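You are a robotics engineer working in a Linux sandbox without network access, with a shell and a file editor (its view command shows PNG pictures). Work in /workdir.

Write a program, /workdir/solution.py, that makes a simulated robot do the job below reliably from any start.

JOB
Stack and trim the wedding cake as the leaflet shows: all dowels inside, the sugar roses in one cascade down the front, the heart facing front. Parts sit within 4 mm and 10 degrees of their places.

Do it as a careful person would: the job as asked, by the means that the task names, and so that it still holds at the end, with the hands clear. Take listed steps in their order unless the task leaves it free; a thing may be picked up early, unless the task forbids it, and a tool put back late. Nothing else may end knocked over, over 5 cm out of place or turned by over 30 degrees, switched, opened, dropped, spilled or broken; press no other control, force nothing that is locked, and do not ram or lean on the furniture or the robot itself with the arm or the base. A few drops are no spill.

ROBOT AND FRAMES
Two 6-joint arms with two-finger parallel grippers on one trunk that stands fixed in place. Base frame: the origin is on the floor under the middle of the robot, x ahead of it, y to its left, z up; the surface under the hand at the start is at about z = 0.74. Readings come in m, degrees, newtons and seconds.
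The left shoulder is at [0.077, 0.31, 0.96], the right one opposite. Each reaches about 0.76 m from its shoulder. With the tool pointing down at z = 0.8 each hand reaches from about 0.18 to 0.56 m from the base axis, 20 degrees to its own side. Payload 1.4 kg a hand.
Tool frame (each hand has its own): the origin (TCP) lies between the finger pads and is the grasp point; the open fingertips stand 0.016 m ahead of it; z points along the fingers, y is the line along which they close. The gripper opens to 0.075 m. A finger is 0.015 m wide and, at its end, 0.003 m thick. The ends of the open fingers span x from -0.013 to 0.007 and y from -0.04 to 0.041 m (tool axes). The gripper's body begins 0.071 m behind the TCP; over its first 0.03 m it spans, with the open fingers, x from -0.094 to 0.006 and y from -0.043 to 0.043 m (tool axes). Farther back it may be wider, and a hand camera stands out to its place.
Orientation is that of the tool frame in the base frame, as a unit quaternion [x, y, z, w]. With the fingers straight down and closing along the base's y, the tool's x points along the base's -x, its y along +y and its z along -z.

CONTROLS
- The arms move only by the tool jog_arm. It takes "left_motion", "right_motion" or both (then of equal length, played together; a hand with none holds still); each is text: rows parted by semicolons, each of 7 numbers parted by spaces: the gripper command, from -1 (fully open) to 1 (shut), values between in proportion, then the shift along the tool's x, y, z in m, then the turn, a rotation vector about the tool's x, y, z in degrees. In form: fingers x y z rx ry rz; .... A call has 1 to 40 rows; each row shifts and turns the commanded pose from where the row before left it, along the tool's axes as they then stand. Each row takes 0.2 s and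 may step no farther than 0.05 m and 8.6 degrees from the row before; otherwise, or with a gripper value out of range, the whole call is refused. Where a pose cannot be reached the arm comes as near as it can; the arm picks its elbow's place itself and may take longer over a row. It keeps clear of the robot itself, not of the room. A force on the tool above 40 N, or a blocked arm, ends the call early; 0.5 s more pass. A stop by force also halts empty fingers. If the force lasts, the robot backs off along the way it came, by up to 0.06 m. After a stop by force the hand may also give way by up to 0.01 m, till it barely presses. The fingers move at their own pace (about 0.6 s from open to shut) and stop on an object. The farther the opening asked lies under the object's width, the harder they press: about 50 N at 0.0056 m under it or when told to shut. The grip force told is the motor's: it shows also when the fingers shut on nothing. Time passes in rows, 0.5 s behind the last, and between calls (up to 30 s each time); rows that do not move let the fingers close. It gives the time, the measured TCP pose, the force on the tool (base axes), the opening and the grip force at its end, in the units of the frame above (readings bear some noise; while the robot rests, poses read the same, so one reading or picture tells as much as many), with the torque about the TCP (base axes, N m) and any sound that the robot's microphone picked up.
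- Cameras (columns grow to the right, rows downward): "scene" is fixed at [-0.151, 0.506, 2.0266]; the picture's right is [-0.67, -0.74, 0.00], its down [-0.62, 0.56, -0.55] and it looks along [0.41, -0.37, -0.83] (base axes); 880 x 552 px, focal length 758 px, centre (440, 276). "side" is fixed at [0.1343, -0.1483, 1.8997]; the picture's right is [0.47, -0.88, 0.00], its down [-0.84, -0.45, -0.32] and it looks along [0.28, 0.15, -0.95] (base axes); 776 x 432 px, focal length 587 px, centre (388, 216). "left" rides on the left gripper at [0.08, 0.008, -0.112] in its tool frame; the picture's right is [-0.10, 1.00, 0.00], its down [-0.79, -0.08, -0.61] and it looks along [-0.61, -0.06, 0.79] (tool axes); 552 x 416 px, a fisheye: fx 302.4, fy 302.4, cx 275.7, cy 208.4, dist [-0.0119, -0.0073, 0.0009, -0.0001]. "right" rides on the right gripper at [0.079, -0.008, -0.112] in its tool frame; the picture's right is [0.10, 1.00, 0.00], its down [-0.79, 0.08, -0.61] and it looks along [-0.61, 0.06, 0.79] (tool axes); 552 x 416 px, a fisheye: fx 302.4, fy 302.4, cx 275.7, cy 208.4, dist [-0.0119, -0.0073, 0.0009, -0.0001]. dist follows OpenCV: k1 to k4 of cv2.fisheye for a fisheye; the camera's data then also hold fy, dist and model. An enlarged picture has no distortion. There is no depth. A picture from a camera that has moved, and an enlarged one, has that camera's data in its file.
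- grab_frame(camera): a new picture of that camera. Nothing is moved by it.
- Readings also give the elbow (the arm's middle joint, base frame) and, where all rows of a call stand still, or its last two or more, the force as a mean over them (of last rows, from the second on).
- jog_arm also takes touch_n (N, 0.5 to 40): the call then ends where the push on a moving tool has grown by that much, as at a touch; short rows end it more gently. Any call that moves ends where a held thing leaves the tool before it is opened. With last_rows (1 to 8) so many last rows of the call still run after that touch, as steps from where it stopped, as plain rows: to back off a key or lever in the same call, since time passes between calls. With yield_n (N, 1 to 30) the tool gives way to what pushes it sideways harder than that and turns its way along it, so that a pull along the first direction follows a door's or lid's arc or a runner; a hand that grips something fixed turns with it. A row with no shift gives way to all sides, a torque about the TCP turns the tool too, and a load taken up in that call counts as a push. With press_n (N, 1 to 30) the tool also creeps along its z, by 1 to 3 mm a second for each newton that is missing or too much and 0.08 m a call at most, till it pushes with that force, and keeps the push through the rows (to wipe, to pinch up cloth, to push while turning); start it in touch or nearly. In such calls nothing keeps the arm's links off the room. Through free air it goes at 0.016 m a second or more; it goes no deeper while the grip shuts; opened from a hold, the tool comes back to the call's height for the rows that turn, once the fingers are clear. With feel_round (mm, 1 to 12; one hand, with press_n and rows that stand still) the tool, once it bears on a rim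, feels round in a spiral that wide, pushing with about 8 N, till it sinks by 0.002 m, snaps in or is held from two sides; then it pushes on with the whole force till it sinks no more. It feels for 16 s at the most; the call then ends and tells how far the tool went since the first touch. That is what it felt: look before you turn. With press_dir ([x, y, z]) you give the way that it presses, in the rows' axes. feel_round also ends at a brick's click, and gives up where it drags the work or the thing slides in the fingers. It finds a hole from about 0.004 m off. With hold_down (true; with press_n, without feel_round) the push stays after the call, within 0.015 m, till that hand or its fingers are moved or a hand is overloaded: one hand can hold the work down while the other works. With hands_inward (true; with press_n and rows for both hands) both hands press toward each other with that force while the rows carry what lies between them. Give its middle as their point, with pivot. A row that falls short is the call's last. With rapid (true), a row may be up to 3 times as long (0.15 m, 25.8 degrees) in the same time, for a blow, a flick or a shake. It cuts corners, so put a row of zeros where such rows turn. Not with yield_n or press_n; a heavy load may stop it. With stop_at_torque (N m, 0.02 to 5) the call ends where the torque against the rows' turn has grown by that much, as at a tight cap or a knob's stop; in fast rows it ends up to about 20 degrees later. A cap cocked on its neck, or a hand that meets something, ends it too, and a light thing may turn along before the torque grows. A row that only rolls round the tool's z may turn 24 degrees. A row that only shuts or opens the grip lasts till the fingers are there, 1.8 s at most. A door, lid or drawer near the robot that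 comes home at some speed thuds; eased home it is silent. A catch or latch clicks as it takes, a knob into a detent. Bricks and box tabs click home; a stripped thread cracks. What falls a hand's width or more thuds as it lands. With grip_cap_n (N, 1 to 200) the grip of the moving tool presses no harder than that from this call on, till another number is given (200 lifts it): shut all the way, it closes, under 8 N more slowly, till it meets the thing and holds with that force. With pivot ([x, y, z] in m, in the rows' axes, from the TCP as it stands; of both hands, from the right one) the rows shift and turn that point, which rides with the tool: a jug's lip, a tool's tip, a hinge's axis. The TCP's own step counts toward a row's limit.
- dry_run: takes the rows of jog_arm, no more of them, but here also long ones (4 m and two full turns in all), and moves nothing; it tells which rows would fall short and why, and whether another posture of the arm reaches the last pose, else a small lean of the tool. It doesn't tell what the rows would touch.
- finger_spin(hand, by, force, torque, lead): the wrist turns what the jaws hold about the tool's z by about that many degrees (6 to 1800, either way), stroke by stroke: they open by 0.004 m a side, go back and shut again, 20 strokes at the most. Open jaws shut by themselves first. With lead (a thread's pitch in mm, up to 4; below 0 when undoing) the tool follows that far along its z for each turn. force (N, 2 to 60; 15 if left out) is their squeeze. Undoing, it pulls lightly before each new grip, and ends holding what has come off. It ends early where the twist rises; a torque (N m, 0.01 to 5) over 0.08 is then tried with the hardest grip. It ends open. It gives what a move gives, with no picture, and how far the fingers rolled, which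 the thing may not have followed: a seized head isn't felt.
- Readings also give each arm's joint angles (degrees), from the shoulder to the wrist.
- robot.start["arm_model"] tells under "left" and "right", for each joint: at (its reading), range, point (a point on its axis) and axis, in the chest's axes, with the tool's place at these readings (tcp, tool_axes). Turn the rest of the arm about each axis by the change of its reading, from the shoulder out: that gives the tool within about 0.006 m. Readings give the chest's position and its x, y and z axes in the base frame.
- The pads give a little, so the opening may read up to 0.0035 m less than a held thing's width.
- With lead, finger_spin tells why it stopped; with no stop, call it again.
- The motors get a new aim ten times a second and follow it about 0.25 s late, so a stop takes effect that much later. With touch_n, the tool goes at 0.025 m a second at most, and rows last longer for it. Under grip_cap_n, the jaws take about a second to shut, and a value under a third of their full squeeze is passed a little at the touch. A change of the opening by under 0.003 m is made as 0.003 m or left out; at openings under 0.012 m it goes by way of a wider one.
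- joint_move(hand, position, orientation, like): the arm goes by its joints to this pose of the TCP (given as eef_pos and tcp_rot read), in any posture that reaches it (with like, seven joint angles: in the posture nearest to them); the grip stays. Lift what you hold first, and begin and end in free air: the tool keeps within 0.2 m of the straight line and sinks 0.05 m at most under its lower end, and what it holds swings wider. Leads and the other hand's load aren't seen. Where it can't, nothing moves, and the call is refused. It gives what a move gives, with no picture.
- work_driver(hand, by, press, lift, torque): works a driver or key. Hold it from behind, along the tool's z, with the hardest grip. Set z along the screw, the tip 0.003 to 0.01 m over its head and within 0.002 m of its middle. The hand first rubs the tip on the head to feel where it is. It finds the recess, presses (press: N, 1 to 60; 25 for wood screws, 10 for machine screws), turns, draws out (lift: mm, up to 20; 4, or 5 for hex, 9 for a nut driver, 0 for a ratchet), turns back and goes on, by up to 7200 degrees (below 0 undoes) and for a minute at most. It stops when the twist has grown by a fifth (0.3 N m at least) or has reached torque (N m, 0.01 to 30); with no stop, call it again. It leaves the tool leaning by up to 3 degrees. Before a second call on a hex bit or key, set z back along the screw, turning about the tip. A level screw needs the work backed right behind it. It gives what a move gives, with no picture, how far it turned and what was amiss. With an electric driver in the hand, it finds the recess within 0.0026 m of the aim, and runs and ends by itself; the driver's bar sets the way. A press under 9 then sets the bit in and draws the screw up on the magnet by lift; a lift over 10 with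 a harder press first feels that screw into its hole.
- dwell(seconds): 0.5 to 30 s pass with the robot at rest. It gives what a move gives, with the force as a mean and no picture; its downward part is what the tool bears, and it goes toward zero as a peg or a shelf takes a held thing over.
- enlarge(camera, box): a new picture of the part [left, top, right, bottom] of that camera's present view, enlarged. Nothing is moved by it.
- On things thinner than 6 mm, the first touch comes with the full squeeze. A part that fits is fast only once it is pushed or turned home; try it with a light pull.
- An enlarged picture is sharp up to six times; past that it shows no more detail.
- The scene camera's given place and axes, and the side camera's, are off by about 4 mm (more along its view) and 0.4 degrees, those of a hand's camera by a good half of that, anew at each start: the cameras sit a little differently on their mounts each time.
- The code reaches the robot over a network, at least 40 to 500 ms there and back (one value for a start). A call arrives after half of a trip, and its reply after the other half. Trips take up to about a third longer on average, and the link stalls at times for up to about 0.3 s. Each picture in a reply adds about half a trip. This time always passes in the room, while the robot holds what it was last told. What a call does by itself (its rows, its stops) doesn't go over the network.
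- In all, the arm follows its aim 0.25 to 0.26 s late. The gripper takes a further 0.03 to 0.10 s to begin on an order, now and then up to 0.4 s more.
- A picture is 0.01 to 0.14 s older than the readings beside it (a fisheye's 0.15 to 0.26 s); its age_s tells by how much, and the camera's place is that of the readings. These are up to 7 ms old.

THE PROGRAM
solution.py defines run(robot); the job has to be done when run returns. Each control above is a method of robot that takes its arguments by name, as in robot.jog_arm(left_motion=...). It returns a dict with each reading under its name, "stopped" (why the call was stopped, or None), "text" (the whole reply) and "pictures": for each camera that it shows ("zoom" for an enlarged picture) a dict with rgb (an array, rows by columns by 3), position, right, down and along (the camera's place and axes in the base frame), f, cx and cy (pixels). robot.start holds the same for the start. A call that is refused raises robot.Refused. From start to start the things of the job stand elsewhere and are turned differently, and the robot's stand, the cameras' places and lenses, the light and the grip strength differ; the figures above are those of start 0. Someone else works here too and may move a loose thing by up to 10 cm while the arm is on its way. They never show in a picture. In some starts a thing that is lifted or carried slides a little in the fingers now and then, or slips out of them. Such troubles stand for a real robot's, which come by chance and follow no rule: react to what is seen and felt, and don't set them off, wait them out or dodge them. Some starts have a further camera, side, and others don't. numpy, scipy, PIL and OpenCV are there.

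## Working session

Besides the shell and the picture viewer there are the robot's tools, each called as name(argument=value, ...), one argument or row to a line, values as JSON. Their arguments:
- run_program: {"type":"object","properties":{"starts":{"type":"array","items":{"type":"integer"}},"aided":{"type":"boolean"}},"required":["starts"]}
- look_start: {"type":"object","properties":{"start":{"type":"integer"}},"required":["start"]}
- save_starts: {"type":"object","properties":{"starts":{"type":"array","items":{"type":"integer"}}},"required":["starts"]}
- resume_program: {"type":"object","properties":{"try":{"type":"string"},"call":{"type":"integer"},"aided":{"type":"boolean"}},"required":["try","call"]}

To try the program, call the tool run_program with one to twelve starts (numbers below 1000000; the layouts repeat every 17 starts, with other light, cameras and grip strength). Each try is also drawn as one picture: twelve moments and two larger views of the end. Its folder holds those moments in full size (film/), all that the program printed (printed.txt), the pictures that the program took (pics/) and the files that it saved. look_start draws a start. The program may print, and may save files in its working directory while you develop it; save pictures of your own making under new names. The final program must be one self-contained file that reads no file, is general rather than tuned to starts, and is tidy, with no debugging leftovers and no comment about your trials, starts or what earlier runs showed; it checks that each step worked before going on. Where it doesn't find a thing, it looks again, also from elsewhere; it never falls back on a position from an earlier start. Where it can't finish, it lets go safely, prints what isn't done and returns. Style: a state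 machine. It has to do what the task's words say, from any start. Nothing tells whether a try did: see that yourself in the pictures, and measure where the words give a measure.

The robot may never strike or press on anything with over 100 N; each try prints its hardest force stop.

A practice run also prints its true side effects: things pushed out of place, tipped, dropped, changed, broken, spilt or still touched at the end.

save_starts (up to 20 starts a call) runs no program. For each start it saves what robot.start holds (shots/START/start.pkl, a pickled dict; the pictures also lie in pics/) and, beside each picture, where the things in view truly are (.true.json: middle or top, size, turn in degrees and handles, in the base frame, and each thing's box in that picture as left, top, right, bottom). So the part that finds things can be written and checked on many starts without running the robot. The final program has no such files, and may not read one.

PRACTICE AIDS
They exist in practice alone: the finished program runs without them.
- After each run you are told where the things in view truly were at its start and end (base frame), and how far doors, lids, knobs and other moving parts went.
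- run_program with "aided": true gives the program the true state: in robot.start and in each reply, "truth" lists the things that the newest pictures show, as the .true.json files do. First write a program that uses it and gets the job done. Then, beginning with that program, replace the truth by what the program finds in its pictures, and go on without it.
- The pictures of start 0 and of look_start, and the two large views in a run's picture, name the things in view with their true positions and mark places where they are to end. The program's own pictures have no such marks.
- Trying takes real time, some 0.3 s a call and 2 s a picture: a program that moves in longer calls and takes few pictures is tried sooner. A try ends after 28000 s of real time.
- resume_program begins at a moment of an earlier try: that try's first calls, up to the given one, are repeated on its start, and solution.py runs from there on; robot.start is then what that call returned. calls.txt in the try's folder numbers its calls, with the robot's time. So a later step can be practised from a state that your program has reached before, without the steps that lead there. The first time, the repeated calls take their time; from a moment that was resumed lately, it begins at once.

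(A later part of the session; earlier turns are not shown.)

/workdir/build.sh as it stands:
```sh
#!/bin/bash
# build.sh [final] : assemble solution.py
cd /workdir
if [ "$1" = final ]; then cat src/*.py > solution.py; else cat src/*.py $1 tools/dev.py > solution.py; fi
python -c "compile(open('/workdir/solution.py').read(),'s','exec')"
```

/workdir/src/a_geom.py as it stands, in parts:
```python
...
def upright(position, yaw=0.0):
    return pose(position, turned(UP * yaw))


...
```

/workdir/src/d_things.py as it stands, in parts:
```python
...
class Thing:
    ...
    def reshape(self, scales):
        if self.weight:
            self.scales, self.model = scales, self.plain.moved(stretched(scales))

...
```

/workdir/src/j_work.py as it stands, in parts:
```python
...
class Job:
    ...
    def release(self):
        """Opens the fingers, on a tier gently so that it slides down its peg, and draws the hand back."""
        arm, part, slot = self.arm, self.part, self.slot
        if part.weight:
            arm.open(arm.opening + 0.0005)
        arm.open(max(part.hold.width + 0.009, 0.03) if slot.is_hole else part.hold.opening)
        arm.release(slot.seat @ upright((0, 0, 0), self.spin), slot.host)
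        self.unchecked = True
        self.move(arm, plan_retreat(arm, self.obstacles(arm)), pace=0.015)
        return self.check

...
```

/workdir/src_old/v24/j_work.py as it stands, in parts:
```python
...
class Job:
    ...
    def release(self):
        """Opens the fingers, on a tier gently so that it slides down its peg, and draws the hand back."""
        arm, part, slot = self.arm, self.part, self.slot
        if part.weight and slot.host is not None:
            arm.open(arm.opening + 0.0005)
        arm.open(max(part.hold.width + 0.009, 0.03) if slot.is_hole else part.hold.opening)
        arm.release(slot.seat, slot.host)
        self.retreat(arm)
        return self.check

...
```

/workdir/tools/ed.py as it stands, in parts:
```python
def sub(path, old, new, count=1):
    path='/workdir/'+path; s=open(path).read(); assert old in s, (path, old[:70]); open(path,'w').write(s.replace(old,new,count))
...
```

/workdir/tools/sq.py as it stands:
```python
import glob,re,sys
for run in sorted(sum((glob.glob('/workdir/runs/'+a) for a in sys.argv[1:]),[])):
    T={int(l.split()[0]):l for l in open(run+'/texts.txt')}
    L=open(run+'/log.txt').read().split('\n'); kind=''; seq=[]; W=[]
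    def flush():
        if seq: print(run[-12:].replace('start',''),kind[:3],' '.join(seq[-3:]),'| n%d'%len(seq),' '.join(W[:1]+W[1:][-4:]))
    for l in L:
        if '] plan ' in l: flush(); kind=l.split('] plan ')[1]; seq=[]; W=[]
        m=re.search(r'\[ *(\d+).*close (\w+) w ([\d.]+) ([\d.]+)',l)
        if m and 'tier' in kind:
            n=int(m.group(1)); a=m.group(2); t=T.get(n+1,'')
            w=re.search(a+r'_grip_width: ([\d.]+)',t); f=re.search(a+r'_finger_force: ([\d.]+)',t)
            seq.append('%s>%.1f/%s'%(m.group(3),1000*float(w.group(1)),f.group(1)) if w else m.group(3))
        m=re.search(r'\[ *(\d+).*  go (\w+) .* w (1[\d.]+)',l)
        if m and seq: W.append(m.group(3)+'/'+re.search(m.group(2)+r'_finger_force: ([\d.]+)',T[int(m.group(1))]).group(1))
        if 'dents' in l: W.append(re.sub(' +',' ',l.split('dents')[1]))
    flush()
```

```bash
cd /workdir && for r in 044_start218 044_start544 044_start208; do echo "## $r"; grep -n -E "heart|plan" runs/$r/log.txt | grep -E "heart" | cut -c1-220; done; n=$(grep -n "plan heart" runs/044_start208/log.txt | head -1 | cut -d: -f1); tail -n +$n runs/044_start208/log.txt | cut -c1-200
```

```text
## 044_start218
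6:[ 11     0] search scene heart (array([ 409.7, -316.5,  740. ]), 35) q 0.80
738:[573   900] plan heart True right 1.2 [-55.1  40. ] 0
741:[575   906] locate right heart q 0.85 [-0.8 -1.2  0.2] [-1.8  0.8  6. ] at [ 412.9 -320.1  740. ] 36.3 corr [-2.4 -8.4 -0.3] [-0.  -0.2 -0.8]
744:[578   911] register right heart q 0.81 [-0.3 -0.7 -0. ] [-0.  -0.4 -0.1]
746:[580   914] register right heart q 0.86 [-0.3 -0.2 -0.2] [-0.1  0.1 -0.2]
749:[582   916] register right heart q 0.88 [ 0.  -0.2  0.1] [0.1 0.  0. ]
## 044_start544
6:[  9     0] search scene heart (array([ 457.7, -533.8,  740. ]), 48) q 0.79
917:[721  1001] plan heart True right 0.9 [-42.3  40. ] 0
920:[723  1008] locate right heart q 0.84 [-0.1 -0.3 -0. ] [-0.1  0.6 13.5] at [ 458.5 -534.1  740. ] 47.3 corr [-2.   0.8  3. ] [-0.5 -1.5  0.1]
923:[726  1013] register right heart q 0.78 [-1.  -1.7  0. ] [-0.2 -0.1  0.1]
925:[728  1015] register right heart q 0.85 [-0.1 -0.3 -0.1] [ 0.1 -0.1 -0.1]
928:[730  1017] register right heart q 0.86 [-0.  -0.2 -0. ] [-0.   0.1 -0. ]
## 044_start208
6:[  9     0] search scene heart (array([ 611.8, -358.9,  740. ]), 74) q 0.81
766:[596   904] plan heart True right 1.0 [-15.8  36. ] 0
769:[598   910] locate right heart q 0.82 [-0.4 -1.3  0.5] [-1.3 -0.   5.1] at [ 611.5 -359.7  740. ] 73.6 corr [ 5.5  2.7 -0.4] [-0.5  0.4 -1.9]
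772:[601   916] register right heart q 0.83 [-1.5  1.5  0.7] [ 0.2 -0.3 -0.3]
774:[603   918] register right heart q 0.85 [-0.3 -0.1 -0. ] [ 0.  -0.2 -0.3]
777:[605   920] register right heart q 0.89 [ 0.3  0.3 -0.1] [ 0.1 -0.  -0. ]
[596   904] plan heart True right 1.0 [-15.8  36. ] 0
[596   904] ===== approach
[597   910]   go right 6 [ 568.  -357.8  865.2] [-15.8  36. ] err [ 1.1 -1.3  2.5] 0.5 w 38.5
[598   910] locate right heart q 0.82 [-0.4 -1.3  0.5] [-1.3 -0.   5.1] at [ 611.5 -359.7  740. ] 73.6 corr [ 5.5  2.7 -0.4] [-0.5  0.4 -1.9]
[598   910] ===== grip
[600   916]   go right 6 [ 607.7 -358.6  794. ] [-16.4  36. ] err [ 0.3 -3.2  1.2] 0.2 w 44.5
[601   916] register right heart q 0.83 [-1.5  1.5  0.7] [ 0.2 -0.3 -0.3]
[602   918]   go right 1 [ 607.7 -358.6  776. ] [-16.4  36. ] err [-0.2 -0.8  1.5] 0.3 w 44.5
[603   918] register right heart q 0.85 [-0.3 -0.1 -0. ] [ 0.  -0.2 -0.3]
[603   918] grasp miss [-5.3 -0.6 -6.7]
[604   920]   go right 1 [ 607.7 -358.6  769. ] [-16.4  36. ] err [-0.4  0.8 -0.5] 0.3 w 44.5
[605   920] register right heart q 0.89 [ 0.3  0.3 -0.1] [ 0.1 -0.  -0. ]
[605   920] grasp miss [ 0.9  0.3 -0.1]
[606   923] close right w 21.8 16.8
[607   925]   go right 1 [ 605.3 -357.5  795.6] [-16.4  35.9] err [-4.4  0.4 -8.1] 1.1 w 21.8 F [-0.5  0.3 -3.5]
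[607   925] ===== carry
[608   931]   go right 6 [ 449.2  -95.4 1042.6] [ 0.4 35.9] err [ 0.3  0.1 -3. ] 0.7 w 21.8
[609   931] locate right large tier q 0.86 [3.1 0.6 2.7] [ 0.9 -0.1  0.8] at [455.8 -95.4 850. ] 0.4 corr [ 4.5  3.7 -3.7] [ 0.6  0.8 -2.5]
[610   933] post [0.8 0.9 1.  1.2] [-80.  52.]
[612   938]   go left 1 [ 419.8   67.9 1095. ] [-80.  52.] err [ 1.9 -2.2  1.9] 0.4 w 74.6
[613   938] locate left large tier q 0.85 [  1.   15.2 -19.6] [ 2.8 -0.2 -0.2] at [455.8 -95.4 850. ] 0.4 corr [6.5 4.6 3.5] [ 2.9 -0.6  1.5]
[615   938] see_together q [92 81 86 76] sq [100. 100.] off [-0.1  6.6 25.3] lean 35.7 H [0.  0.2 0.5]
[615   938] miss [-3.   1.8 19.5] tilt 0.8 yaw -0.8
[616   941]   go right 1 [ 449.2  -95.5 1029.3] [ 0.3 35.7] err [-0.3  0.6 -1.2] 0.4 w 21.8
[618   941] see_together q [90 85 84 78] sq [100. 100.] off [-0.1  6.8 25.4] lean 35.8 H [ 0.1 -0.2  0.1]
[618   941] miss [ 0.4 -0.2 10.9] tilt 0.1 yaw 0.3
[618   941] ===== align
[619   944]   go right 1 [ 449.   -95.5 1021.4] [ 0.7 35.8] err [0.5 0.9 1.2] 0.3 w 21.8
[621   944] see_together q [84 94 88 78] sq [100. 100.] off [-0.1  6.8 25.3] lean 36.0 H [ 0.1 -0.1 -0.1]
[621   944] miss [0.6 0.1 4.8] tilt 0.2 yaw 0.4
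[621   944] ===== enter
[622   947]   go right 1 [ 449.1  -95.5 1009.4] [ 0.8 35.8] err [-0.2  0.6 -0.5] 0.1 w 21.8 F [3.3 2.9 1.9]
[624   947] see_together q [80 91 88 79] sq [100. 100.] off [-0.1  6.7 25.3] lean 36.0 H [0.1 0.  0. ]
[624   947] miss [ 0.1  0.3 -8.5] tilt 0.3 yaw 0.4
[624   947] ===== seat
[625   950]   go right 1 [449.2 -95.5 994.4] [ 0.9 35.8] err [0.1 0.6 0.8] 0.1 w 21.8 F [3.9 2.4 1.2]
[625   950] ===== release
[627   954]   go right 1 [ 390.2  -95.9 1005.6] [ 1.  35.7] err [ 1.  -0.8  1.3] 0.4 w 43.7
[627   954] ===== check
[628   954] heights [7.5 2.4 2.8 1.9 1.8 1.4 1. ] best 0.75 at -0.1 yaw 0.6 left
[629   959]   go left 1 [ 270.  440. 1040.] [-25.  15.] err [-0.2 -0.9 -0.1] 0.3 w 74.6
[629   959] ===== choose
[629   959] ===== finish
[630   963]   go right 1 [ 270. -440. 1040.] [25. 15.] err [ 0.6 -2.5  0.1] 0.9 w 43.7
[630   963] PRINT The cake is finished.
[630   963] cpu 70
```

View /workdir/runs/044_start208/film.png

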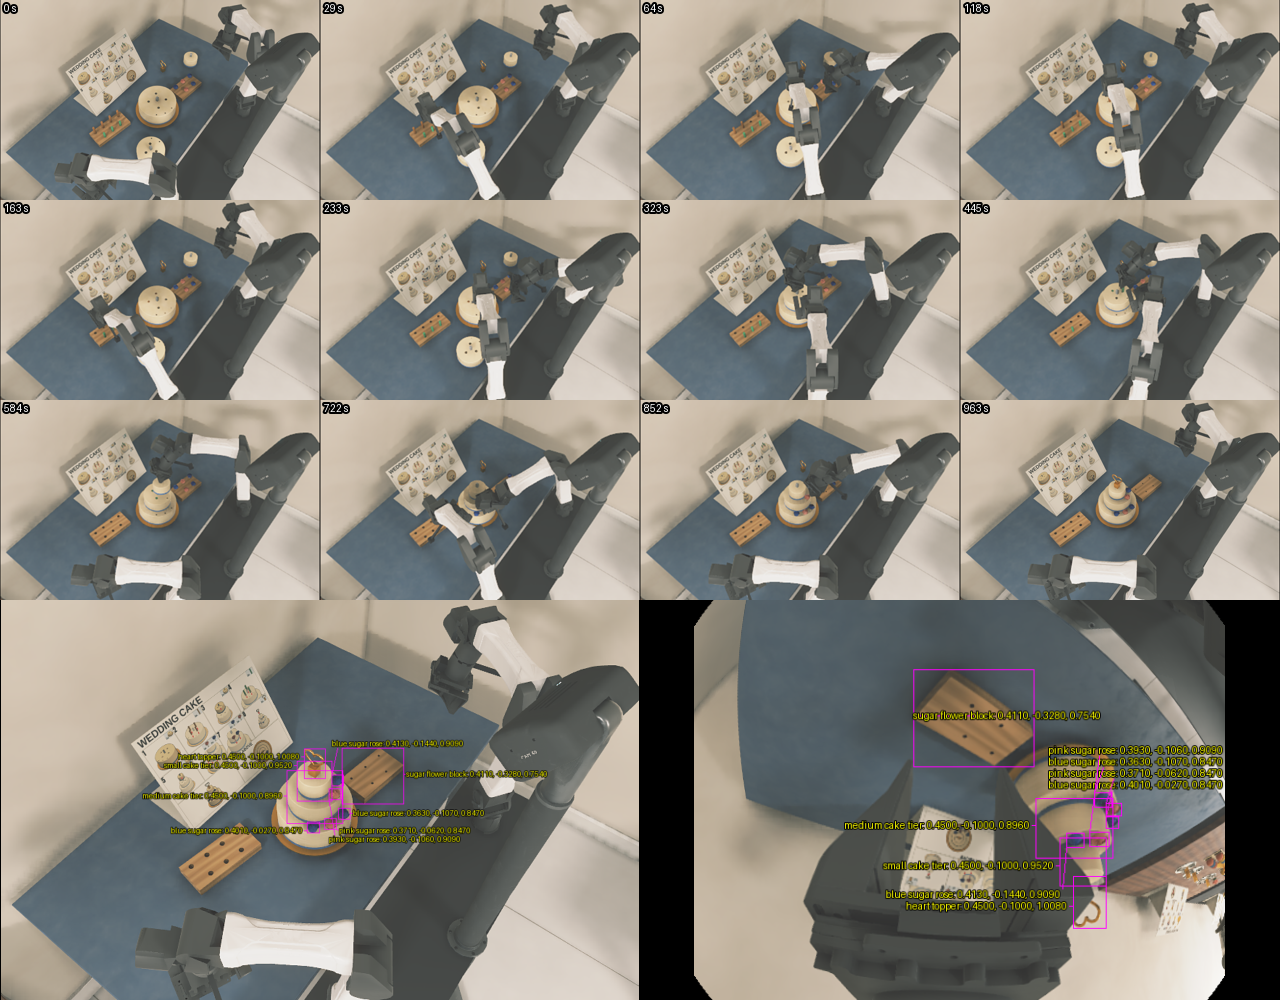

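```bash
cd /workdir && cat tools/ed.py | head -30; python - <<'E'
import sys; sys.path.insert(0,'tools')
from ed import *
sub('src/j_work.py','''        arm.release(slot.seat @ upright((0, 0, 0), self.spin), slot.host)
''','''        arm.release(slot.seat, slot.host)
        part.reshape(part.scales[::-1] if self.spin % 180 else part.scales)    # its front now counts as the seat's
''')
E
./build.sh; python tools/sm.py '044*' | grep -E "^#|<|\*|e[2-9]|n[0-9][0-9]" | cut -c1-200; grep -h PRINT runs/044*/log.txt
```

```text
def sub(path, old, new, count=1):
    path='/workdir/'+path; s=open(path).read(); assert old in s, (path, old[:70]); open(path,'w').write(s.replace(old,new,count))
def between(path, a, b, new):
    path='/workdir/'+path; s=open(path).read(); i=s.index(a); j=s.index(b,i) if b else len(s); open(path,'w').write(s[:i]+new+s[j:])
# 044_start205
333 smt L [-0. -0. -1.6] t1.0 y-0.2 n12 e2 q88/92/87/92 h0.94@-0.2
590 heF* R  n0 e0 q99/99/99/99 
608 heT R [0.3 -0.6 -4.7] t0.3 y-0.6 n4 e1 q85/74/87/74 h0.77@-0.3 <642 The cake is finished.>
# 044_start206
280 shd L [0.2 0.2 -7. ] t0.8 y-1.4 n16 e2 q91/92/51/91 h0.62@0.9
449 pir R [-0.6 0.2 -8.6] t1.5 y0.5 n11 e2 q78/86/76/84 h0.49@0.6
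611 heT R [-0.5 0. -9. ] t0.8 y0.3 n4 e1 q80/77/76/82 h0.80@-0.0 <647 The cake is finished.>
# 044_start207
171 met* L  n0 e0 q99/99/99/99 
324 shd L [0.4 0.8 -11.8] t0.4 y-0.7 n11 e2 q88/83/61/82 h0.62@0.8
625 heT R [-0.6 -0.4 -7.7] t0.4 y-0.5 n5 e1 q82/89/76/78 h0.78@0.0 <662 The cake is finished.>
# 044_start208
13 lod L [-0.6 0.1 -11.1] t0.5 y-0.7 n10 e1 q92/95/83/87 h0.54@0.9
596 heT R [0.1 0.3 -8.5] t0.3 y0.4 n4 e1 q80/81/84/76 h0.75@-0.1 <630 The cake is finished.>
# 044_start209
257 shd R [-0.3 -0.6 -7.5] t0.9 y-0.8 n14 e3 q95/91/52/79 h0.27@4.5
492 blr R [0.3 0.2 -6.1] t0.8 y-0.9 n10 e2 q74/76/73/84 h0.41@-0.0
612 heT R [-0.5 0.4 -9.3] t1.6 y0.2 n4 e1 q82/82/79/83 h0.75@0.0 <646 The cake is finished.>
# 044_start218
318 smt* R  n0 e0 q99/99/99/99 
573 heT R [0.3 0.3 -7.1] t0.1 y0.3 n5 e1 q85/91/84/88 h0.76@0.1 <610 The cake is finished.>
# 044_start219
367 blr L [-0.8 0. -8.3] t1.2 y-0.3 n8 e2 q89/81/64/69 seek1 h0.33@-0.2
547 heT R [-0.1 -0.5 -4.5] t0.7 y0.2 n5 e1 q87/80/72/79 h0.77@0.0 <591 The cake is finished.>
# 044_start220
11 lod L [0.4 0. -9.5] t0.4 y0.3 n10 e1 q93/89/79/86 h0.62@0.9
191 met* L  n0 e0 q99/99/99/99 
419 blr* R [-0.1 -0.6 -8.1] t0.7 y0.1 n5 e1 q83/86/69/78 h0.46@-0.1
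640 heT L [-0.2 0.3 -11. ] t0.7 y-1.1 n5 e1 q85/83/86/81 h0.77@-0.2 <678 The cake is finished.>
# 044_start544
142 lod L [-0.6 0.7 -8.4] t0.2 y0.1 n21 e3 q95/97/81/89 h0.09@25.9
236 met* L  n0 e0 q99/99/99/99 <254 stopped in row 6 (left hand): the held thing left the tool; the comman> <254 In step 'set_down': the medium tier has slipped out of the fingers.>
257 met* L  n0 e0 q99/99/99/99 
421 shd L [-0.2 -0.3 -5.8] t1.3 y0.8 n10 e2 q92/90/66/84 h0.54@0.8
721 heT R [-0.4 -0.7 -12.3] t1.3 y0.0 n7 e1 q86/89/83/80 h0.77@-0.0 <764 The cake is finished.>
[642  1077] PRINT The cake is finished.
[647   885] PRINT The cake is finished.
[662   976] PRINT The cake is finished.
[630   963] PRINT The cake is finished.
[646  1011] PRINT The cake is finished.
[610   962] PRINT The cake is finished.
[591   792] PRINT The cake is finished.
[678  1141] PRINT The cake is finished.
[254   312] PRINT In step 'set_down': the medium tier has slipped out of the fingers.
[764  1066] PRINT The cake is finished.
```

```bash
cd /workdir && ls runs/044_start544; cat tools/sm.py; python tools/sq.py '044*'
```

```text
calls.txt
ck
film
film.png
fits.pkl
log.txt
moves.pkl
pics
printed.txt
solution.py
texts.txt
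"""sm.py run : one line per part"""
import sys,re,glob
for run in sorted(sum((glob.glob('/workdir/runs/'+a) for a in sys.argv[1:]),[])):
    print('#',run.split('/')[-1]); cur=None; out=[]
    def flush():
        if cur: print('%s %s %s n%d e%d q%s %s'%(cur['n'],cur['plan'],cur['last'],cur['miss'],cur['enter'],'/'.join(map(str,cur['q'])),' '.join(cur['x'])))
    for l in open(run+'/log.txt'):
        m=re.match(r'\[ *(\d+) +(\d+)\] *(.*)',l)
        if not m: continue
        n,t,s=m.groups()
        if s.startswith('plan '):
            flush(); w=s.split(); cur=dict(n=n,plan=w[0 +1][:2]+w[2][:1]+('' if 'True' in s else '*')+' '+('L' if ' left' in s else 'R'),miss=0,enter=0,q=[99]*4,x=[],last='')
        if cur is None:
            if 'PRINT' in s: print(s)
            continue
        if s.startswith('miss '): cur['miss']+=1; cur['last']=re.sub(r' +',' ',s[5:]).replace('[ ','[').replace('tilt ','t').replace('yaw ','y')
        if s=='===== enter': cur['enter']+=1
        if s.startswith('see_together q'):
            q=list(map(int,re.search(r'\[([^\]]*)\]',s).group(1).split())); cur['q']=[min(a,b) for a,b in zip(cur['q'],q)]
        if s.startswith('SEEK'): cur['seek']=cur.get('seek',0)+1; cur['x']=[x for x in cur['x'] if not x.startswith('seek')]+['seek%d'%cur['seek']]
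        if s.startswith('heights'): cur['x'].append('h'+'@'.join(re.search(r'best (\S+) at (\S+)',s).groups()))
        if s.startswith(('PRINT','SOUND','STOP')): cur['x'].append('<%s %s>'%(n,s[5:75].strip()))
    flush()
044_205 med 14.5>14.5/4.4 13.9>13.8/7.2 13.8>13.6/6.1 | n6 13.6/6.1 13.6/7.2 13.6/7.1 13.8/6.6  [99.8 97.7] [99.8 98.6] q 0.96
044_205 sma 14.3>14.3/4.1 13.6>13.6/6.0 13.6>13.5/6.5 | n6 13.5/6.5 13.5/6.8 13.5/7.0 13.6/6.8  [ 98.3 100.3] [ 98.5 100. ] q 0.94
044_206 med 14.4>14.4/4.7 13.9>13.7/7.6 13.7>13.5/6.5 | n6 13.5/6.5 13.5/6.2 13.5/6.3 13.5/7.0  [99.7 97.8] [100.1 97.1] q 0.98
044_206 sma 14.1>14.1/4.5 13.5>13.3/7.6 13.3>13.3/7.8 | n7 13.3/7.8 13.3/7.6 13.3/7.2 13.3/7.2  [100.2 97.8] [100.1 98.2] q 0.94
044_207 med 14.9>14.6/3.5 13.9>13.9/6.0 13.9>13.9/5.7 | n4 13.9/5.7 13.9/5.8 13.9/6.3
044_207 med 14.6>14.3/4.2 13.9>13.9/6.6 13.9>13.6/6.5 | n4 13.6/6.5 13.6/6.2 13.6/6.6 13.9/6.9  [99.4 98.2] [99.7 98. ] q 0.98
044_207 sma 14.3>14.3/3.7 13.6>13.6/6.3 13.6>13.6/6.8 | n4 13.6/6.8 13.6/6.4 13.6/6.6 13.6/6.4  [100.3 99.2] [100.1 99.1] q 0.92
044_208 med 14.3>14.3/4.2 13.8>13.8/6.8 13.8>13.8/6.3 | n6 13.8/6.3 13.8/6.5 13.8/6.4 13.8/7.2  [100.4 99.9] [100.2 100. ] q 0.97
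044_208 sma 14.3>14.3/4.3 13.5>13.5/6.4 13.5>13.5/6.4 | n6 13.5/6.4 13.5/7.1 13.5/6.5 13.5/6.2  [ 97.6 100.3] [ 97.8 100.2] q 0.93
044_209 med 14.6>14.6/3.7 13.9>13.7/7.2 13.7>13.7/5.9 | n5 13.7/5.9 13.7/6.1 13.7/5.8 13.7/6.1  [ 99. 100.4] [ 99. 100.2] q 0.96
044_209 sma 14.2>14.2/3.9 13.7>13.7/6.9 13.7>13.7/5.8 | n5 13.7/5.8 13.7/7.0 13.5/7.2 13.5/7.1  [100.3 98.6] [100.1 98.8] q 0.95
044_218 med 14.5>14.5/4.1 13.9>13.8/7.3 13.8>13.6/6.4 | n6 13.6/6.4 13.6/6.8 13.6/6.5 13.6/6.8  [ 98.8 100.2] [ 98.6 100.1] q 0.97
044_218 sma 14.3>14.3/4.4 13.4>13.4/7.4 13.4>13.4/6.3 | n6 13.4/6.3 13.4/6.6 13.4/6.2
044_218 sma 13.9>13.9/4.6 13.3>13.3/7.2 13.3>13.3/7.4 | n7 13.3/7.4 13.3/6.4 13.3/6.4 13.3/6.5  [ 96.6 100.5] [ 97. 100.1] q 0.95
044_219 med 14.4>14.4/4.2 13.7>13.7/7.1 13.7>13.7/6.1 | n6 13.7/6.1 13.7/5.6 13.7/6.1 13.7/6.8  [ 98.6 100.1] [ 98.4 100.1] q 0.95
044_219 sma 14.4>14.4/4.3 13.7>13.7/7.3 13.7>13.7/6.7 | n6 13.7/6.7 13.3/6.9 13.3/6.8 13.3/6.3  [ 99.1 100.4] [ 99.2 100.2] q 0.95
044_220 med 14.9>14.6/3.6 14.0>13.8/6.5 13.8>13.8/6.1 | n4 13.8/6.1 13.8/6.4 13.8/5.4
044_220 med 14.7>14.6/3.4 14.2>13.8/6.7 13.8>13.8/6.8 | n4 13.8/6.8 13.8/5.8 13.8/6.1 13.9/6.5  [99.4 99.6] [99.1 99.8] q 0.95
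044_220 sma 14.4>14.4/3.5 13.8>13.6/6.5 13.6>13.6/6.5 | n4 13.6/6.5 13.6/6.2 13.6/6.0 13.6/5.9  [100.4 99.4] [99.8 98.9] q 0.92
044_544 med 14.8>14.4/3.6 14.1>13.7/7.0 13.7>13.7/5.1 | n4 13.7/5.1
044_544 med 14.8>14.4/3.5 14.1>13.7/6.0 13.7>13.7/6.1 | n4 13.7/6.1 13.7/6.4 14.1/7.9
044_544 med 14.1>14.1/5.5 13.7>13.3/8.1 13.3>13.3/6.8 | n9 13.3/6.8 13.3/7.1 13.3/6.5 13.3/6.5  [97. 99.2] [96.9 99.2] q 0.90
044_544 sma 14.4>14.4/3.4 14.1>13.7/5.9 13.7>13.7/6.2 | n4 13.7/6.2 13.7/6.0 13.7/6.3 13.7/5.3  [ 99.8 100.2] [ 99.7 100.1] q 0.93
```

run_program(
  starts=[210,211,212,213,214,215,216,217,235,225],
)

```text
start 210: the program ran to its end; ended at 800 s after 598 calls; force stops 0; side effects: none; picture: runs/045_start210/film.png
truly, at the start (base frame, m): long dowel middle [0.549, 0.301, 0.786], turned -86.0 degrees; long dowel middle [0.552, 0.251, 0.786], turned -86.0 degrees; long dowel middle [0.556, 0.201, 0.786], turned -86.0 degrees; long dowel middle [0.559, 0.151, 0.786], turned -86.0 degrees; medium cake tier middle [0.324, 0.238, 0.786], turned -18.0 degrees; short dowel middle [0.501, 0.272, 0.777], turned -86.0 degrees; short dowel middle [0.504, 0.223, 0.777], turned -86.0 degrees; short dowel middle [0.507, 0.173, 0.777], turned -86.0 degrees; small cake tier middle [0.374, -0.364, 0.78], turned 82.0 degrees; blue sugar rose middle [0.532, -0.226, 0.775], turned -76.0 degrees; pink sugar rose middle [0.546, -0.285, 0.775], turned -76.0 degrees; blue sugar rose middle [0.56, -0.343, 0.775], turned -76.0 degrees; pink sugar rose middle [0.487, -0.268, 0.775], turned -76.0 degrees; blue sugar rose middle [0.501, -0.326, 0.775], turned -76.0 degrees; heart topper middle [0.251, -0.439, 0.78], turned 58.0 degrees; sugar flower block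 middle [0.52, -0.291, 0.754], turned -76.0 degrees
truly, at the end (base frame, m): long dowel middle [0.368, -0.018, 0.812], turned -140.0 degrees; long dowel middle [0.433, -0.082, 0.812], turned -130.0 degrees; long dowel middle [0.368, -0.082, 0.812], turned -119.0 degrees; medium cake tier middle [0.4, -0.05, 0.896], turned -91.0 degrees; small cake tier middle [0.401, -0.05, 0.952], turned 180.0 degrees; blue sugar rose middle [0.363, -0.094, 0.909], turned -31.0 degrees; pink sugar rose middle [0.343, -0.055, 0.909], turned -71.0 degrees; blue sugar rose middle [0.351, 0.022, 0.847], turned -111.0 degrees; pink sugar rose middle [0.321, -0.012, 0.847], turned -99.0 degrees; blue sugar rose middle [0.312, -0.056, 0.847], turned -73.0 degrees; heart topper middle [0.4, -0.049, 1.008], turned -90.0 degrees; sugar flower block middle [0.519, -0.291, 0.754], turned -76.0 degrees; dowel block middle [0.526, 0.225, 0.754], turned -87.0 degrees
In step 'carry': the large tier is not in sight.
The cake is finished.

start 211: the program ran to its end; ended at 915 s after 683 calls; force stops 0; side effects: none; picture: runs/045_start211/film.png
truly, at the start (base frame, m): long dowel middle [0.527, 0.374, 0.786], turned -93.0 degrees; long dowel middle [0.524, 0.324, 0.786], turned -93.0 degrees; long dowel middle [0.522, 0.274, 0.786], turned -93.0 degrees; long dowel middle [0.519, 0.224, 0.786], turned -93.0 degrees; medium cake tier middle [0.352, 0.268, 0.786], turned -174.0 degrees; short dowel middle [0.476, 0.352, 0.777], turned -93.0 degrees; short dowel middle [0.473, 0.302, 0.777], turned -93.0 degrees; short dowel middle [0.471, 0.252, 0.777], turned -93.0 degrees; small cake tier middle [0.392, -0.224, 0.78], turned -102.0 degrees; blue sugar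 rose middle [0.573, -0.135, 0.775], turned -91.0 degrees; pink sugar rose middle [0.572, -0.195, 0.775], turned -91.0 degrees; blue sugar rose middle [0.571, -0.255, 0.775], turned -91.0 degrees; pink sugar rose middle [0.518, -0.164, 0.775], turned -91.0 degrees; blue sugar rose middle [0.517, -0.224, 0.775], turned -91.0 degrees; heart topper middle [0.615, -0.325, 0.78], turned -160.0 degrees; dowel block middle [0.498, 0.3, 0.754], turned -93.0 degrees
truly, at the end (base frame, m): long dowel middle [0.433, 0.083, 0.812], turned -131.0 degrees; long dowel middle [0.433, 0.018, 0.812], turned -137.0 degrees; long dowel middle [0.369, 0.018, 0.812], turned -133.0 degrees; long dowel middle [0.368, 0.083, 0.812], turned -112.0 degrees; medium cake tier middle [0.401, 0.051, 0.896], turned -91.0 degrees; short dowel middle [0.429, 0.05, 0.883], turned -136.0 degrees; short dowel middle [0.386, 0.076, 0.883], turned -151.0 degrees; short dowel middle [0.385, 0.026, 0.883], turned 178.0 degrees; small cake tier middle [0.401, 0.051, 0.952], turned -90.0 degrees; blue sugar rose middle [0.352, 0.124, 0.847], turned -140.0 degrees; pink sugar rose middle [0.343, 0.046, 0.909], turned -91.0 degrees; blue sugar rose middle [0.363, 0.008, 0.909], turned -51.0 degrees; pink sugar rose middle [0.322, 0.089, 0.847], turned -90.0 degrees; blue sugar rose middle [0.312, 0.045, 0.847], turned -91.0 degrees; heart topper middle [0.401, 0.051, 1.008], turned -90.0 degrees; dowel block middle [0.498, 0.3, 0.754], turned -93.0 degrees
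The cake is finished.

start 212: the program ran to its end; ended at 861 s after 600 calls; force stops 0; side effects: none; picture: runs/045_start212/film.png
truly, at the start (base frame, m): long dowel middle [0.595, 0.25, 0.786], turned -100.0 degrees; long dowel middle [0.586, 0.201, 0.786], turned -100.0 degrees; long dowel middle [0.577, 0.151, 0.786], turned -100.0 degrees; long dowel middle [0.569, 0.102, 0.786], turned -100.0 degrees; medium cake tier middle [0.339, 0.18, 0.786], turned -43.0 degrees; short dowel middle [0.542, 0.234, 0.777], turned -100.0 degrees; short dowel middle [0.533, 0.185, 0.777], turned -100.0 degrees; short dowel middle [0.524, 0.136, 0.777], turned -100.0 degrees; small cake tier middle [0.27, -0.43, 0.78], turned 175.0 degrees; blue sugar rose middle [0.482, -0.295, 0.775], turned -73.0 degrees; pink sugar rose middle [0.499, -0.353, 0.775], turned -73.0 degrees; blue sugar rose middle [0.516, -0.41, 0.775], turned -73.0 degrees; pink sugar rose middle [0.439, -0.339, 0.775], turned -73.0 degrees; blue sugar rose middle [0.456, -0.397, 0.775], turned -73.0 degrees; heart topper middle [0.567, -0.543, 0.78], turned 126.0 degrees; large cake tier middle [0.45, -0.1, 0.81], turned -90.0 degrees
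truly, at the end (base frame, m): long dowel middle [0.417, -0.067, 0.812], turned -140.0 degrees; long dowel middle [0.482, -0.133, 0.812], turned -152.0 degrees; long dowel middle [0.417, -0.132, 0.812], turned -131.0 degrees; long dowel middle [0.482, -0.068, 0.812], turned -119.0 degrees; medium cake tier middle [0.45, -0.1, 0.896], turned -87.0 degrees; short dowel middle [0.437, -0.126, 0.883], turned -118.0 degrees; short dowel middle [0.435, -0.076, 0.883], turned -147.0 degrees; short dowel middle [0.48, -0.099, 0.883], turned -102.0 degrees; small cake tier middle [0.45, -0.1, 0.952], turned -179.0 degrees; blue sugar rose middle [0.415, -0.146, 0.909], turned -18.0 degrees; pink sugar rose middle [0.393, -0.109, 0.909], turned -48.0 degrees; blue sugar rose middle [0.401, -0.028, 0.847], turned -100.0 degrees; pink sugar rose middle [0.372, -0.061, 0.847], turned -91.0 degrees; blue sugar rose middle [0.363, -0.106, 0.847], turned -60.0 degrees; heart topper middle [0.45, -0.101, 1.008], turned -89.0 degrees; sugar flower block middle [0.473, -0.36, 0.754], turned -73.0 degrees
The cake is finished.

start 213: the program ran to its end; ended at 970 s after 660 calls; force stops 0; side effects: none; picture: runs/045_start213/film.png
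truly, at the start (base frame, m): long dowel middle [0.577, 0.265, 0.786], turned -96.0 degrees; long dowel middle [0.572, 0.215, 0.786], turned -96.0 degrees; long dowel middle [0.567, 0.165, 0.786], turned -96.0 degrees; long dowel middle [0.563, 0.116, 0.786], turned -96.0 degrees; medium cake tier middle [0.354, 0.316, 0.786], turned 144.0 degrees; short dowel middle [0.525, 0.245, 0.777], turned -96.0 degrees; short dowel middle [0.52, 0.195, 0.777], turned -96.0 degrees; short dowel middle [0.515, 0.145, 0.777], turned -96.0 degrees; small cake tier middle [0.613, -0.457, 0.78], turned -5.0 degrees; blue sugar rose middle [0.575, -0.24, 0.775], turned -95.0 degrees; pink sugar rose middle [0.569, -0.3, 0.775], turned -95.0 degrees; blue sugar rose middle [0.564, -0.36, 0.775], turned -95.0 degrees; pink sugar rose middle [0.518, -0.265, 0.775], turned -95.0 degrees; blue sugar rose middle [0.513, -0.325, 0.775], turned -95.0 degrees; heart topper middle [0.327, -0.346, 0.78], turned 7.0 degrees; sugar flower block middle [0.543, -0.298, 0.754], turned -95.0 degrees
truly, at the end (base frame, m): long dowel middle [0.483, -0.018, 0.812], turned -132.0 degrees; long dowel middle [0.417, -0.083, 0.812], turned -136.0 degrees; long dowel middle [0.482, -0.083, 0.812], turned -137.0 degrees; long dowel middle [0.417, -0.017, 0.812], turned -120.0 degrees; medium cake tier middle [0.45, -0.049, 0.896], turned -90.0 degrees; short dowel middle [0.478, -0.049, 0.883], turned -120.0 degrees; short dowel middle [0.435, -0.025, 0.883], turned -138.0 degrees; short dowel middle [0.435, -0.074, 0.883], turned -88.0 degrees; small cake tier middle [0.45, -0.049, 0.952], turned 91.0 degrees; blue sugar rose middle [0.362, -0.056, 0.847], turned -90.0 degrees; pink sugar rose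 middle [0.392, -0.055, 0.909], turned -80.0 degrees; blue sugar rose middle [0.401, 0.023, 0.847], turned -130.0 degrees; pink sugar rose middle [0.371, -0.012, 0.847], turned -121.0 degrees; blue sugar rose middle [0.412, -0.094, 0.909], turned -26.0 degrees; heart topper middle [0.45, -0.049, 1.008], turned 91.0 degrees; sugar flower block middle [0.541, -0.298, 0.754], turned -96.0 degrees
The cake is finished.

start 214: the program ran to its end; ended at 793 s after 586 calls; force stops 0; side effects: none; picture: runs/045_start214/film.png
truly, at the start (base frame, m): long dowel middle [0.529, 0.393, 0.786], turned -75.0 degrees; long dowel middle [0.542, 0.345, 0.786], turned -75.0 degrees; long dowel middle [0.554, 0.297, 0.786], turned -75.0 degrees; long dowel middle [0.567, 0.248, 0.786], turned -75.0 degrees; medium cake tier middle [0.291, 0.289, 0.786], turned 48.0 degrees; short dowel middle [0.487, 0.357, 0.777], turned -75.0 degrees; short dowel middle [0.5, 0.308, 0.777], turned -75.0 degrees; short dowel middle [0.512, 0.26, 0.777], turned -75.0 degrees; small cake tier middle [0.345, -0.392, 0.78], turned -111.0 degrees; blue sugar rose middle [0.54, -0.109, 0.775], turned -89.0 degrees; pink sugar rose middle [0.541, -0.169, 0.775], turned -89.0 degrees; blue sugar rose middle [0.542, -0.229, 0.775], turned -89.0 degrees; pink sugar rose middle [0.486, -0.14, 0.775], turned -89.0 degrees; blue sugar rose middle [0.487, -0.2, 0.775], turned -89.0 degrees; heart topper middle [0.375, -0.162, 0.78], turned 52.0 degrees; large cake tier middle [0.4, 0.05, 0.81], turned -90.0 degrees
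truly, at the end (base frame, m): long dowel middle [0.367, 0.082, 0.812], turned -130.0 degrees; long dowel middle [0.433, 0.017, 0.812], turned -110.0 degrees; long dowel middle [0.432, 0.083, 0.812], turned -105.0 degrees; long dowel middle [0.368, 0.018, 0.812], turned -110.0 degrees; medium cake tier middle [0.4, 0.05, 0.896], turned -90.0 degrees; short dowel middle [0.386, 0.025, 0.883], turned -166.0 degrees; short dowel middle [0.385, 0.075, 0.883], turned -136.0 degrees; short dowel middle [0.429, 0.051, 0.883], turned -105.0 degrees; small cake tier middle [0.4, 0.05, 0.952], turned -89.0 degrees; blue sugar rose middle [0.362, 0.006, 0.909], turned -80.0 degrees; pink sugar rose middle [0.342, 0.044, 0.909], turned -85.0 degrees; blue sugar rose middle [0.312, 0.044, 0.847], turned -91.0 degrees; pink sugar rose middle [0.322, 0.088, 0.847], turned -101.0 degrees; blue sugar rose middle [0.35, 0.124, 0.847], turned -101.0 degrees; heart topper middle [0.401, 0.05, 1.008], turned 91.0 degrees; dowel block middle [0.522, 0.314, 0.754], turned -75.0 degrees
The cake is finished.

start 215: the program ran to its end; ended at 857 s after 636 calls; force stops 0; side effects: none; picture: runs/045_start215/film.png
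truly, at the start (base frame, m): long dowel middle [0.543, 0.22, 0.786], turned -62.0 degrees; long dowel middle [0.566, 0.176, 0.786], turned -62.0 degrees; long dowel middle [0.59, 0.132, 0.786], turned -62.0 degrees; long dowel middle [0.613, 0.088, 0.786], turned -62.0 degrees; medium cake tier middle [0.353, 0.223, 0.786], turned 117.0 degrees; short dowel middle [0.511, 0.175, 0.777], turned -62.0 degrees; short dowel middle [0.534, 0.131, 0.777], turned -62.0 degrees; short dowel middle [0.558, 0.087, 0.777], turned -62.0 degrees; small cake tier middle [0.324, -0.382, 0.78], turned 177.0 degrees; blue sugar rose middle [0.607, -0.285, 0.775], turned -88.0 degrees; pink sugar rose middle [0.608, -0.345, 0.775], turned -88.0 degrees; blue sugar rose middle [0.61, -0.405, 0.775], turned -88.0 degrees; pink sugar rose middle [0.553, -0.316, 0.775], turned -88.0 degrees; blue sugar rose middle [0.555, -0.376, 0.775], turned -88.0 degrees; heart topper middle [0.472, -0.432, 0.78], turned -93.0 degrees; sugar flower block middle [0.581, -0.345, 0.754], turned -88.0 degrees
truly, at the end (base frame, m): long dowel middle [0.483, -0.067, 0.812], turned -105.0 degrees; long dowel middle [0.417, -0.133, 0.812], turned -107.0 degrees; long dowel middle [0.482, -0.132, 0.812], turned -90.0 degrees; long dowel middle [0.418, -0.067, 0.812], turned -91.0 degrees; medium cake tier middle [0.45, -0.1, 0.896], turned -89.0 degrees; short dowel middle [0.479, -0.1, 0.883], turned -76.0 degrees; short dowel middle [0.435, -0.125, 0.883], turned -30.0 degrees; short dowel middle [0.435, -0.075, 0.883], turned -105.0 degrees; small cake tier middle [0.45, -0.1, 0.952], turned -90.0 degrees; blue sugar rose middle [0.401, -0.026, 0.847], turned -129.0 degrees; pink sugar rose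 middle [0.393, -0.107, 0.909], turned -70.0 degrees; blue sugar rose middle [0.413, -0.145, 0.909], turned -9.0 degrees; pink sugar rose middle [0.37, -0.062, 0.847], turned -110.0 degrees; blue sugar rose middle [0.362, -0.106, 0.847], turned -80.0 degrees; heart topper middle [0.45, -0.1, 1.008], turned 91.0 degrees; sugar flower block middle [0.578, -0.345, 0.754], turned -88.0 degrees
The cake is finished.

start 216: the program ran to its end; ended at 1039 s after 625 calls; force stops 0; side effects: none; picture: runs/045_start216/film.png
truly, at the start (base frame, m): long dowel middle [0.601, 0.268, 0.786], turned -90.0 degrees; long dowel middle [0.601, 0.218, 0.786], turned -90.0 degrees; long dowel middle [0.601, 0.168, 0.786], turned -90.0 degrees; long dowel middle [0.601, 0.118, 0.786], turned -90.0 degrees; medium cake tier middle [0.395, 0.119, 0.786], turned 97.0 degrees; short dowel middle [0.551, 0.243, 0.777], turned -90.0 degrees; short dowel middle [0.551, 0.193, 0.777], turned -90.0 degrees; short dowel middle [0.551, 0.143, 0.777], turned -90.0 degrees; small cake tier middle [0.316, -0.386, 0.78], turned -1.0 degrees; blue sugar rose middle [0.571, -0.317, 0.775], turned -77.0 degrees; pink sugar rose middle [0.584, -0.375, 0.775], turned -77.0 degrees; blue sugar rose middle [0.598, -0.433, 0.775], turned -77.0 degrees; pink sugar rose middle [0.525, -0.358, 0.775], turned -77.0 degrees; blue sugar rose middle [0.539, -0.417, 0.775], turned -77.0 degrees; heart topper middle [0.424, -0.276, 0.78], turned 161.0 degrees; sugar flower block middle [0.558, -0.381, 0.754], turned -77.0 degrees
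truly, at the end (base frame, m): long dowel middle [0.483, -0.068, 0.812], turned -131.0 degrees; long dowel middle [0.482, -0.132, 0.812], turned -139.0 degrees; long dowel middle [0.418, -0.133, 0.812], turned -130.0 degrees; long dowel middle [0.418, -0.068, 0.812], turned -120.0 degrees; medium cake tier middle [0.45, -0.1, 0.896], turned -88.0 degrees; short dowel middle [0.435, -0.075, 0.883], turned -137.0 degrees; short dowel middle [0.479, -0.1, 0.883], turned -117.0 degrees; short dowel middle [0.436, -0.125, 0.883], turned -104.0 degrees; small cake tier middle [0.451, -0.1, 0.952], turned 91.0 degrees; blue sugar rose middle [0.414, -0.145, 0.909], turned -28.0 degrees; pink sugar rose middle [0.394, -0.108, 0.909], turned -59.0 degrees; blue sugar rose middle [0.401, -0.027, 0.847], turned -100.0 degrees; pink sugar rose middle [0.37, -0.062, 0.847], turned -98.0 degrees; blue sugar rose middle [0.363, -0.105, 0.847], turned -60.0 degrees; heart topper middle [0.451, -0.099, 1.008], turned -89.0 degrees; sugar flower block middle [0.557, -0.382, 0.754], turned -77.0 degrees
In step 'grip': the medium tier has slipped out of the fingers.
The cake is finished.

start 217: the program ran to its end; ended at 856 s after 674 calls; force stops 0; side effects: none; picture: runs/045_start217/film.png
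truly, at the start (base frame, m): long dowel middle [0.477, 0.302, 0.786], turned -79.0 degrees; long dowel middle [0.487, 0.253, 0.786], turned -79.0 degrees; long dowel middle [0.496, 0.204, 0.786], turned -79.0 degrees; long dowel middle [0.505, 0.155, 0.786], turned -79.0 degrees; medium cake tier middle [0.272, 0.156, 0.786], turned 89.0 degrees; short dowel middle [0.433, 0.269, 0.777], turned -79.0 degrees; short dowel middle [0.442, 0.22, 0.777], turned -79.0 degrees; short dowel middle [0.451, 0.17, 0.777], turned -79.0 degrees; small cake tier middle [0.396, -0.544, 0.78], turned -47.0 degrees; blue sugar rose middle [0.451, -0.249, 0.775], turned -99.0 degrees; pink sugar rose middle [0.441, -0.308, 0.775], turned -99.0 degrees; blue sugar rose middle [0.432, -0.367, 0.775], turned -99.0 degrees; pink sugar rose middle [0.393, -0.27, 0.775], turned -99.0 degrees; blue sugar rose middle [0.383, -0.329, 0.775], turned -99.0 degrees; heart topper middle [0.265, -0.412, 0.78], turned 87.0 degrees; sugar flower block middle [0.415, -0.304, 0.754], turned -99.0 degrees
truly, at the end (base frame, m): long dowel middle [0.433, -0.081, 0.812], turned -132.0 degrees; long dowel middle [0.435, -0.017, 0.812], turned -107.0 degrees; long dowel middle [0.369, -0.081, 0.812], turned -124.0 degrees; long dowel middle [0.369, -0.015, 0.812], turned -111.0 degrees; medium cake tier middle [0.402, -0.048, 0.896], turned -90.0 degrees; short dowel middle [0.387, -0.073, 0.883], turned -163.0 degrees; short dowel middle [0.389, -0.024, 0.883], turned -135.0 degrees; short dowel middle [0.43, -0.048, 0.883], turned -104.0 degrees; small cake tier middle [0.402, -0.048, 0.952], turned 1.0 degrees; blue sugar rose middle [0.314, -0.054, 0.847], turned -101.0 degrees; pink sugar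 rose middle [0.323, -0.009, 0.847], turned -121.0 degrees; blue sugar rose middle [0.353, 0.025, 0.847], turned -121.0 degrees; pink sugar rose middle [0.345, -0.054, 0.909], turned -68.0 degrees; blue sugar rose middle [0.365, -0.092, 0.909], turned -10.0 degrees; heart topper middle [0.402, -0.048, 1.008], turned -89.0 degrees; sugar flower block middle [0.414, -0.303, 0.754], turned -99.0 degrees
The cake is finished.

start 235: the program ran to its end; ended at 945 s after 666 calls; force stops 0; side effects: none; picture: runs/045_start235/film.png
truly, at the start (base frame, m): long dowel middle [0.598, 0.313, 0.786], turned -97.0 degrees; long dowel middle [0.592, 0.263, 0.786], turned -97.0 degrees; long dowel middle [0.585, 0.213, 0.786], turned -97.0 degrees; long dowel middle [0.579, 0.164, 0.786], turned -97.0 degrees; medium cake tier middle [0.352, 0.265, 0.786], turned 6.0 degrees; short dowel middle [0.545, 0.294, 0.777], turned -97.0 degrees; short dowel middle [0.539, 0.245, 0.777], turned -97.0 degrees; short dowel middle [0.532, 0.195, 0.777], turned -97.0 degrees; small cake tier middle [0.764, -0.307, 0.78], turned -170.0 degrees; blue sugar rose middle [0.557, -0.225, 0.775], turned -89.0 degrees; pink sugar rose middle [0.558, -0.285, 0.775], turned -89.0 degrees; blue sugar rose middle [0.559, -0.345, 0.775], turned -89.0 degrees; pink sugar rose middle [0.503, -0.256, 0.775], turned -89.0 degrees; blue sugar rose middle [0.504, -0.316, 0.775], turned -89.0 degrees; heart topper middle [0.414, -0.312, 0.78], turned 125.0 degrees; sugar flower block middle [0.531, -0.285, 0.754], turned -89.0 degrees
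truly, at the end (base frame, m): long dowel middle [0.482, -0.082, 0.812], turned -146.0 degrees; long dowel middle [0.482, -0.018, 0.812], turned -134.0 degrees; long dowel middle [0.417, -0.083, 0.812], turned -140.0 degrees; long dowel middle [0.417, -0.017, 0.812], turned -120.0 degrees; medium cake tier middle [0.45, -0.05, 0.896], turned -91.0 degrees; short dowel middle [0.479, -0.051, 0.883], turned -121.0 degrees; short dowel middle [0.435, -0.024, 0.883], turned -148.0 degrees; small cake tier middle [0.45, -0.05, 0.952], turned -91.0 degrees; blue sugar rose middle [0.401, 0.023, 0.847], turned -141.0 degrees; pink sugar rose middle [0.393, -0.054, 0.909], turned -71.0 degrees; blue sugar rose middle [0.413, -0.094, 0.909], turned -61.0 degrees; pink sugar rose middle [0.371, -0.012, 0.847], turned -110.0 degrees; blue sugar rose middle [0.362, -0.056, 0.847], turned -80.0 degrees; heart topper middle [0.45, -0.05, 1.008], turned -91.0 degrees; sugar flower block middle [0.53, -0.285, 0.754], turned -89.0 degrees
The cake is finished.

start 225: the program ran to its end; ended at 853 s after 667 calls; force stops 0; side effects: none; picture: runs/045_start225/film.png
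truly, at the start (base frame, m): long dowel middle [0.618, 0.209, 0.786], turned -101.0 degrees; long dowel middle [0.609, 0.16, 0.786], turned -101.0 degrees; long dowel middle [0.6, 0.111, 0.786], turned -101.0 degrees; long dowel middle [0.591, 0.062, 0.786], turned -101.0 degrees; medium cake tier middle [0.323, 0.122, 0.786], turned -16.0 degrees; short dowel middle [0.565, 0.194, 0.777], turned -101.0 degrees; short dowel middle [0.555, 0.144, 0.777], turned -101.0 degrees; short dowel middle [0.546, 0.095, 0.777], turned -101.0 degrees; small cake tier middle [0.505, -0.52, 0.78], turned -160.0 degrees; blue sugar rose middle [0.447, -0.273, 0.775], turned -99.0 degrees; pink sugar rose middle [0.438, -0.332, 0.775], turned -99.0 degrees; blue sugar rose middle [0.429, -0.392, 0.775], turned -99.0 degrees; pink sugar rose middle [0.389, -0.295, 0.775], turned -99.0 degrees; blue sugar rose middle [0.38, -0.354, 0.775], turned -99.0 degrees; heart topper middle [0.602, -0.362, 0.78], turned -16.0 degrees; sugar flower block middle [0.412, -0.328, 0.754], turned -99.0 degrees
truly, at the end (base frame, m): long dowel middle [0.482, -0.068, 0.812], turned -131.0 degrees; long dowel middle [0.417, -0.132, 0.812], turned -139.0 degrees; long dowel middle [0.482, -0.133, 0.812], turned -134.0 degrees; long dowel middle [0.418, -0.067, 0.812], turned -133.0 degrees; medium cake tier middle [0.45, -0.1, 0.896], turned -89.0 degrees; short dowel middle [0.479, -0.099, 0.883], turned -119.0 degrees; short dowel middle [0.435, -0.075, 0.883], turned -149.0 degrees; short dowel middle [0.436, -0.125, 0.883], turned -59.0 degrees; small cake tier middle [0.45, -0.1, 0.952], turned -90.0 degrees; blue sugar rose middle [0.4, -0.027, 0.847], turned -141.0 degrees; pink sugar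 rose middle [0.371, -0.062, 0.847], turned -121.0 degrees; blue sugar rose middle [0.362, -0.106, 0.847], turned -80.0 degrees; pink sugar rose middle [0.392, -0.107, 0.909], turned -109.0 degrees; blue sugar rose middle [0.414, -0.145, 0.909], turned -70.0 degrees; heart topper middle [0.45, -0.1, 1.008], turned 91.0 degrees; sugar flower block middle [0.411, -0.328, 0.754], turned -98.0 degrees
The cake is finished.
```

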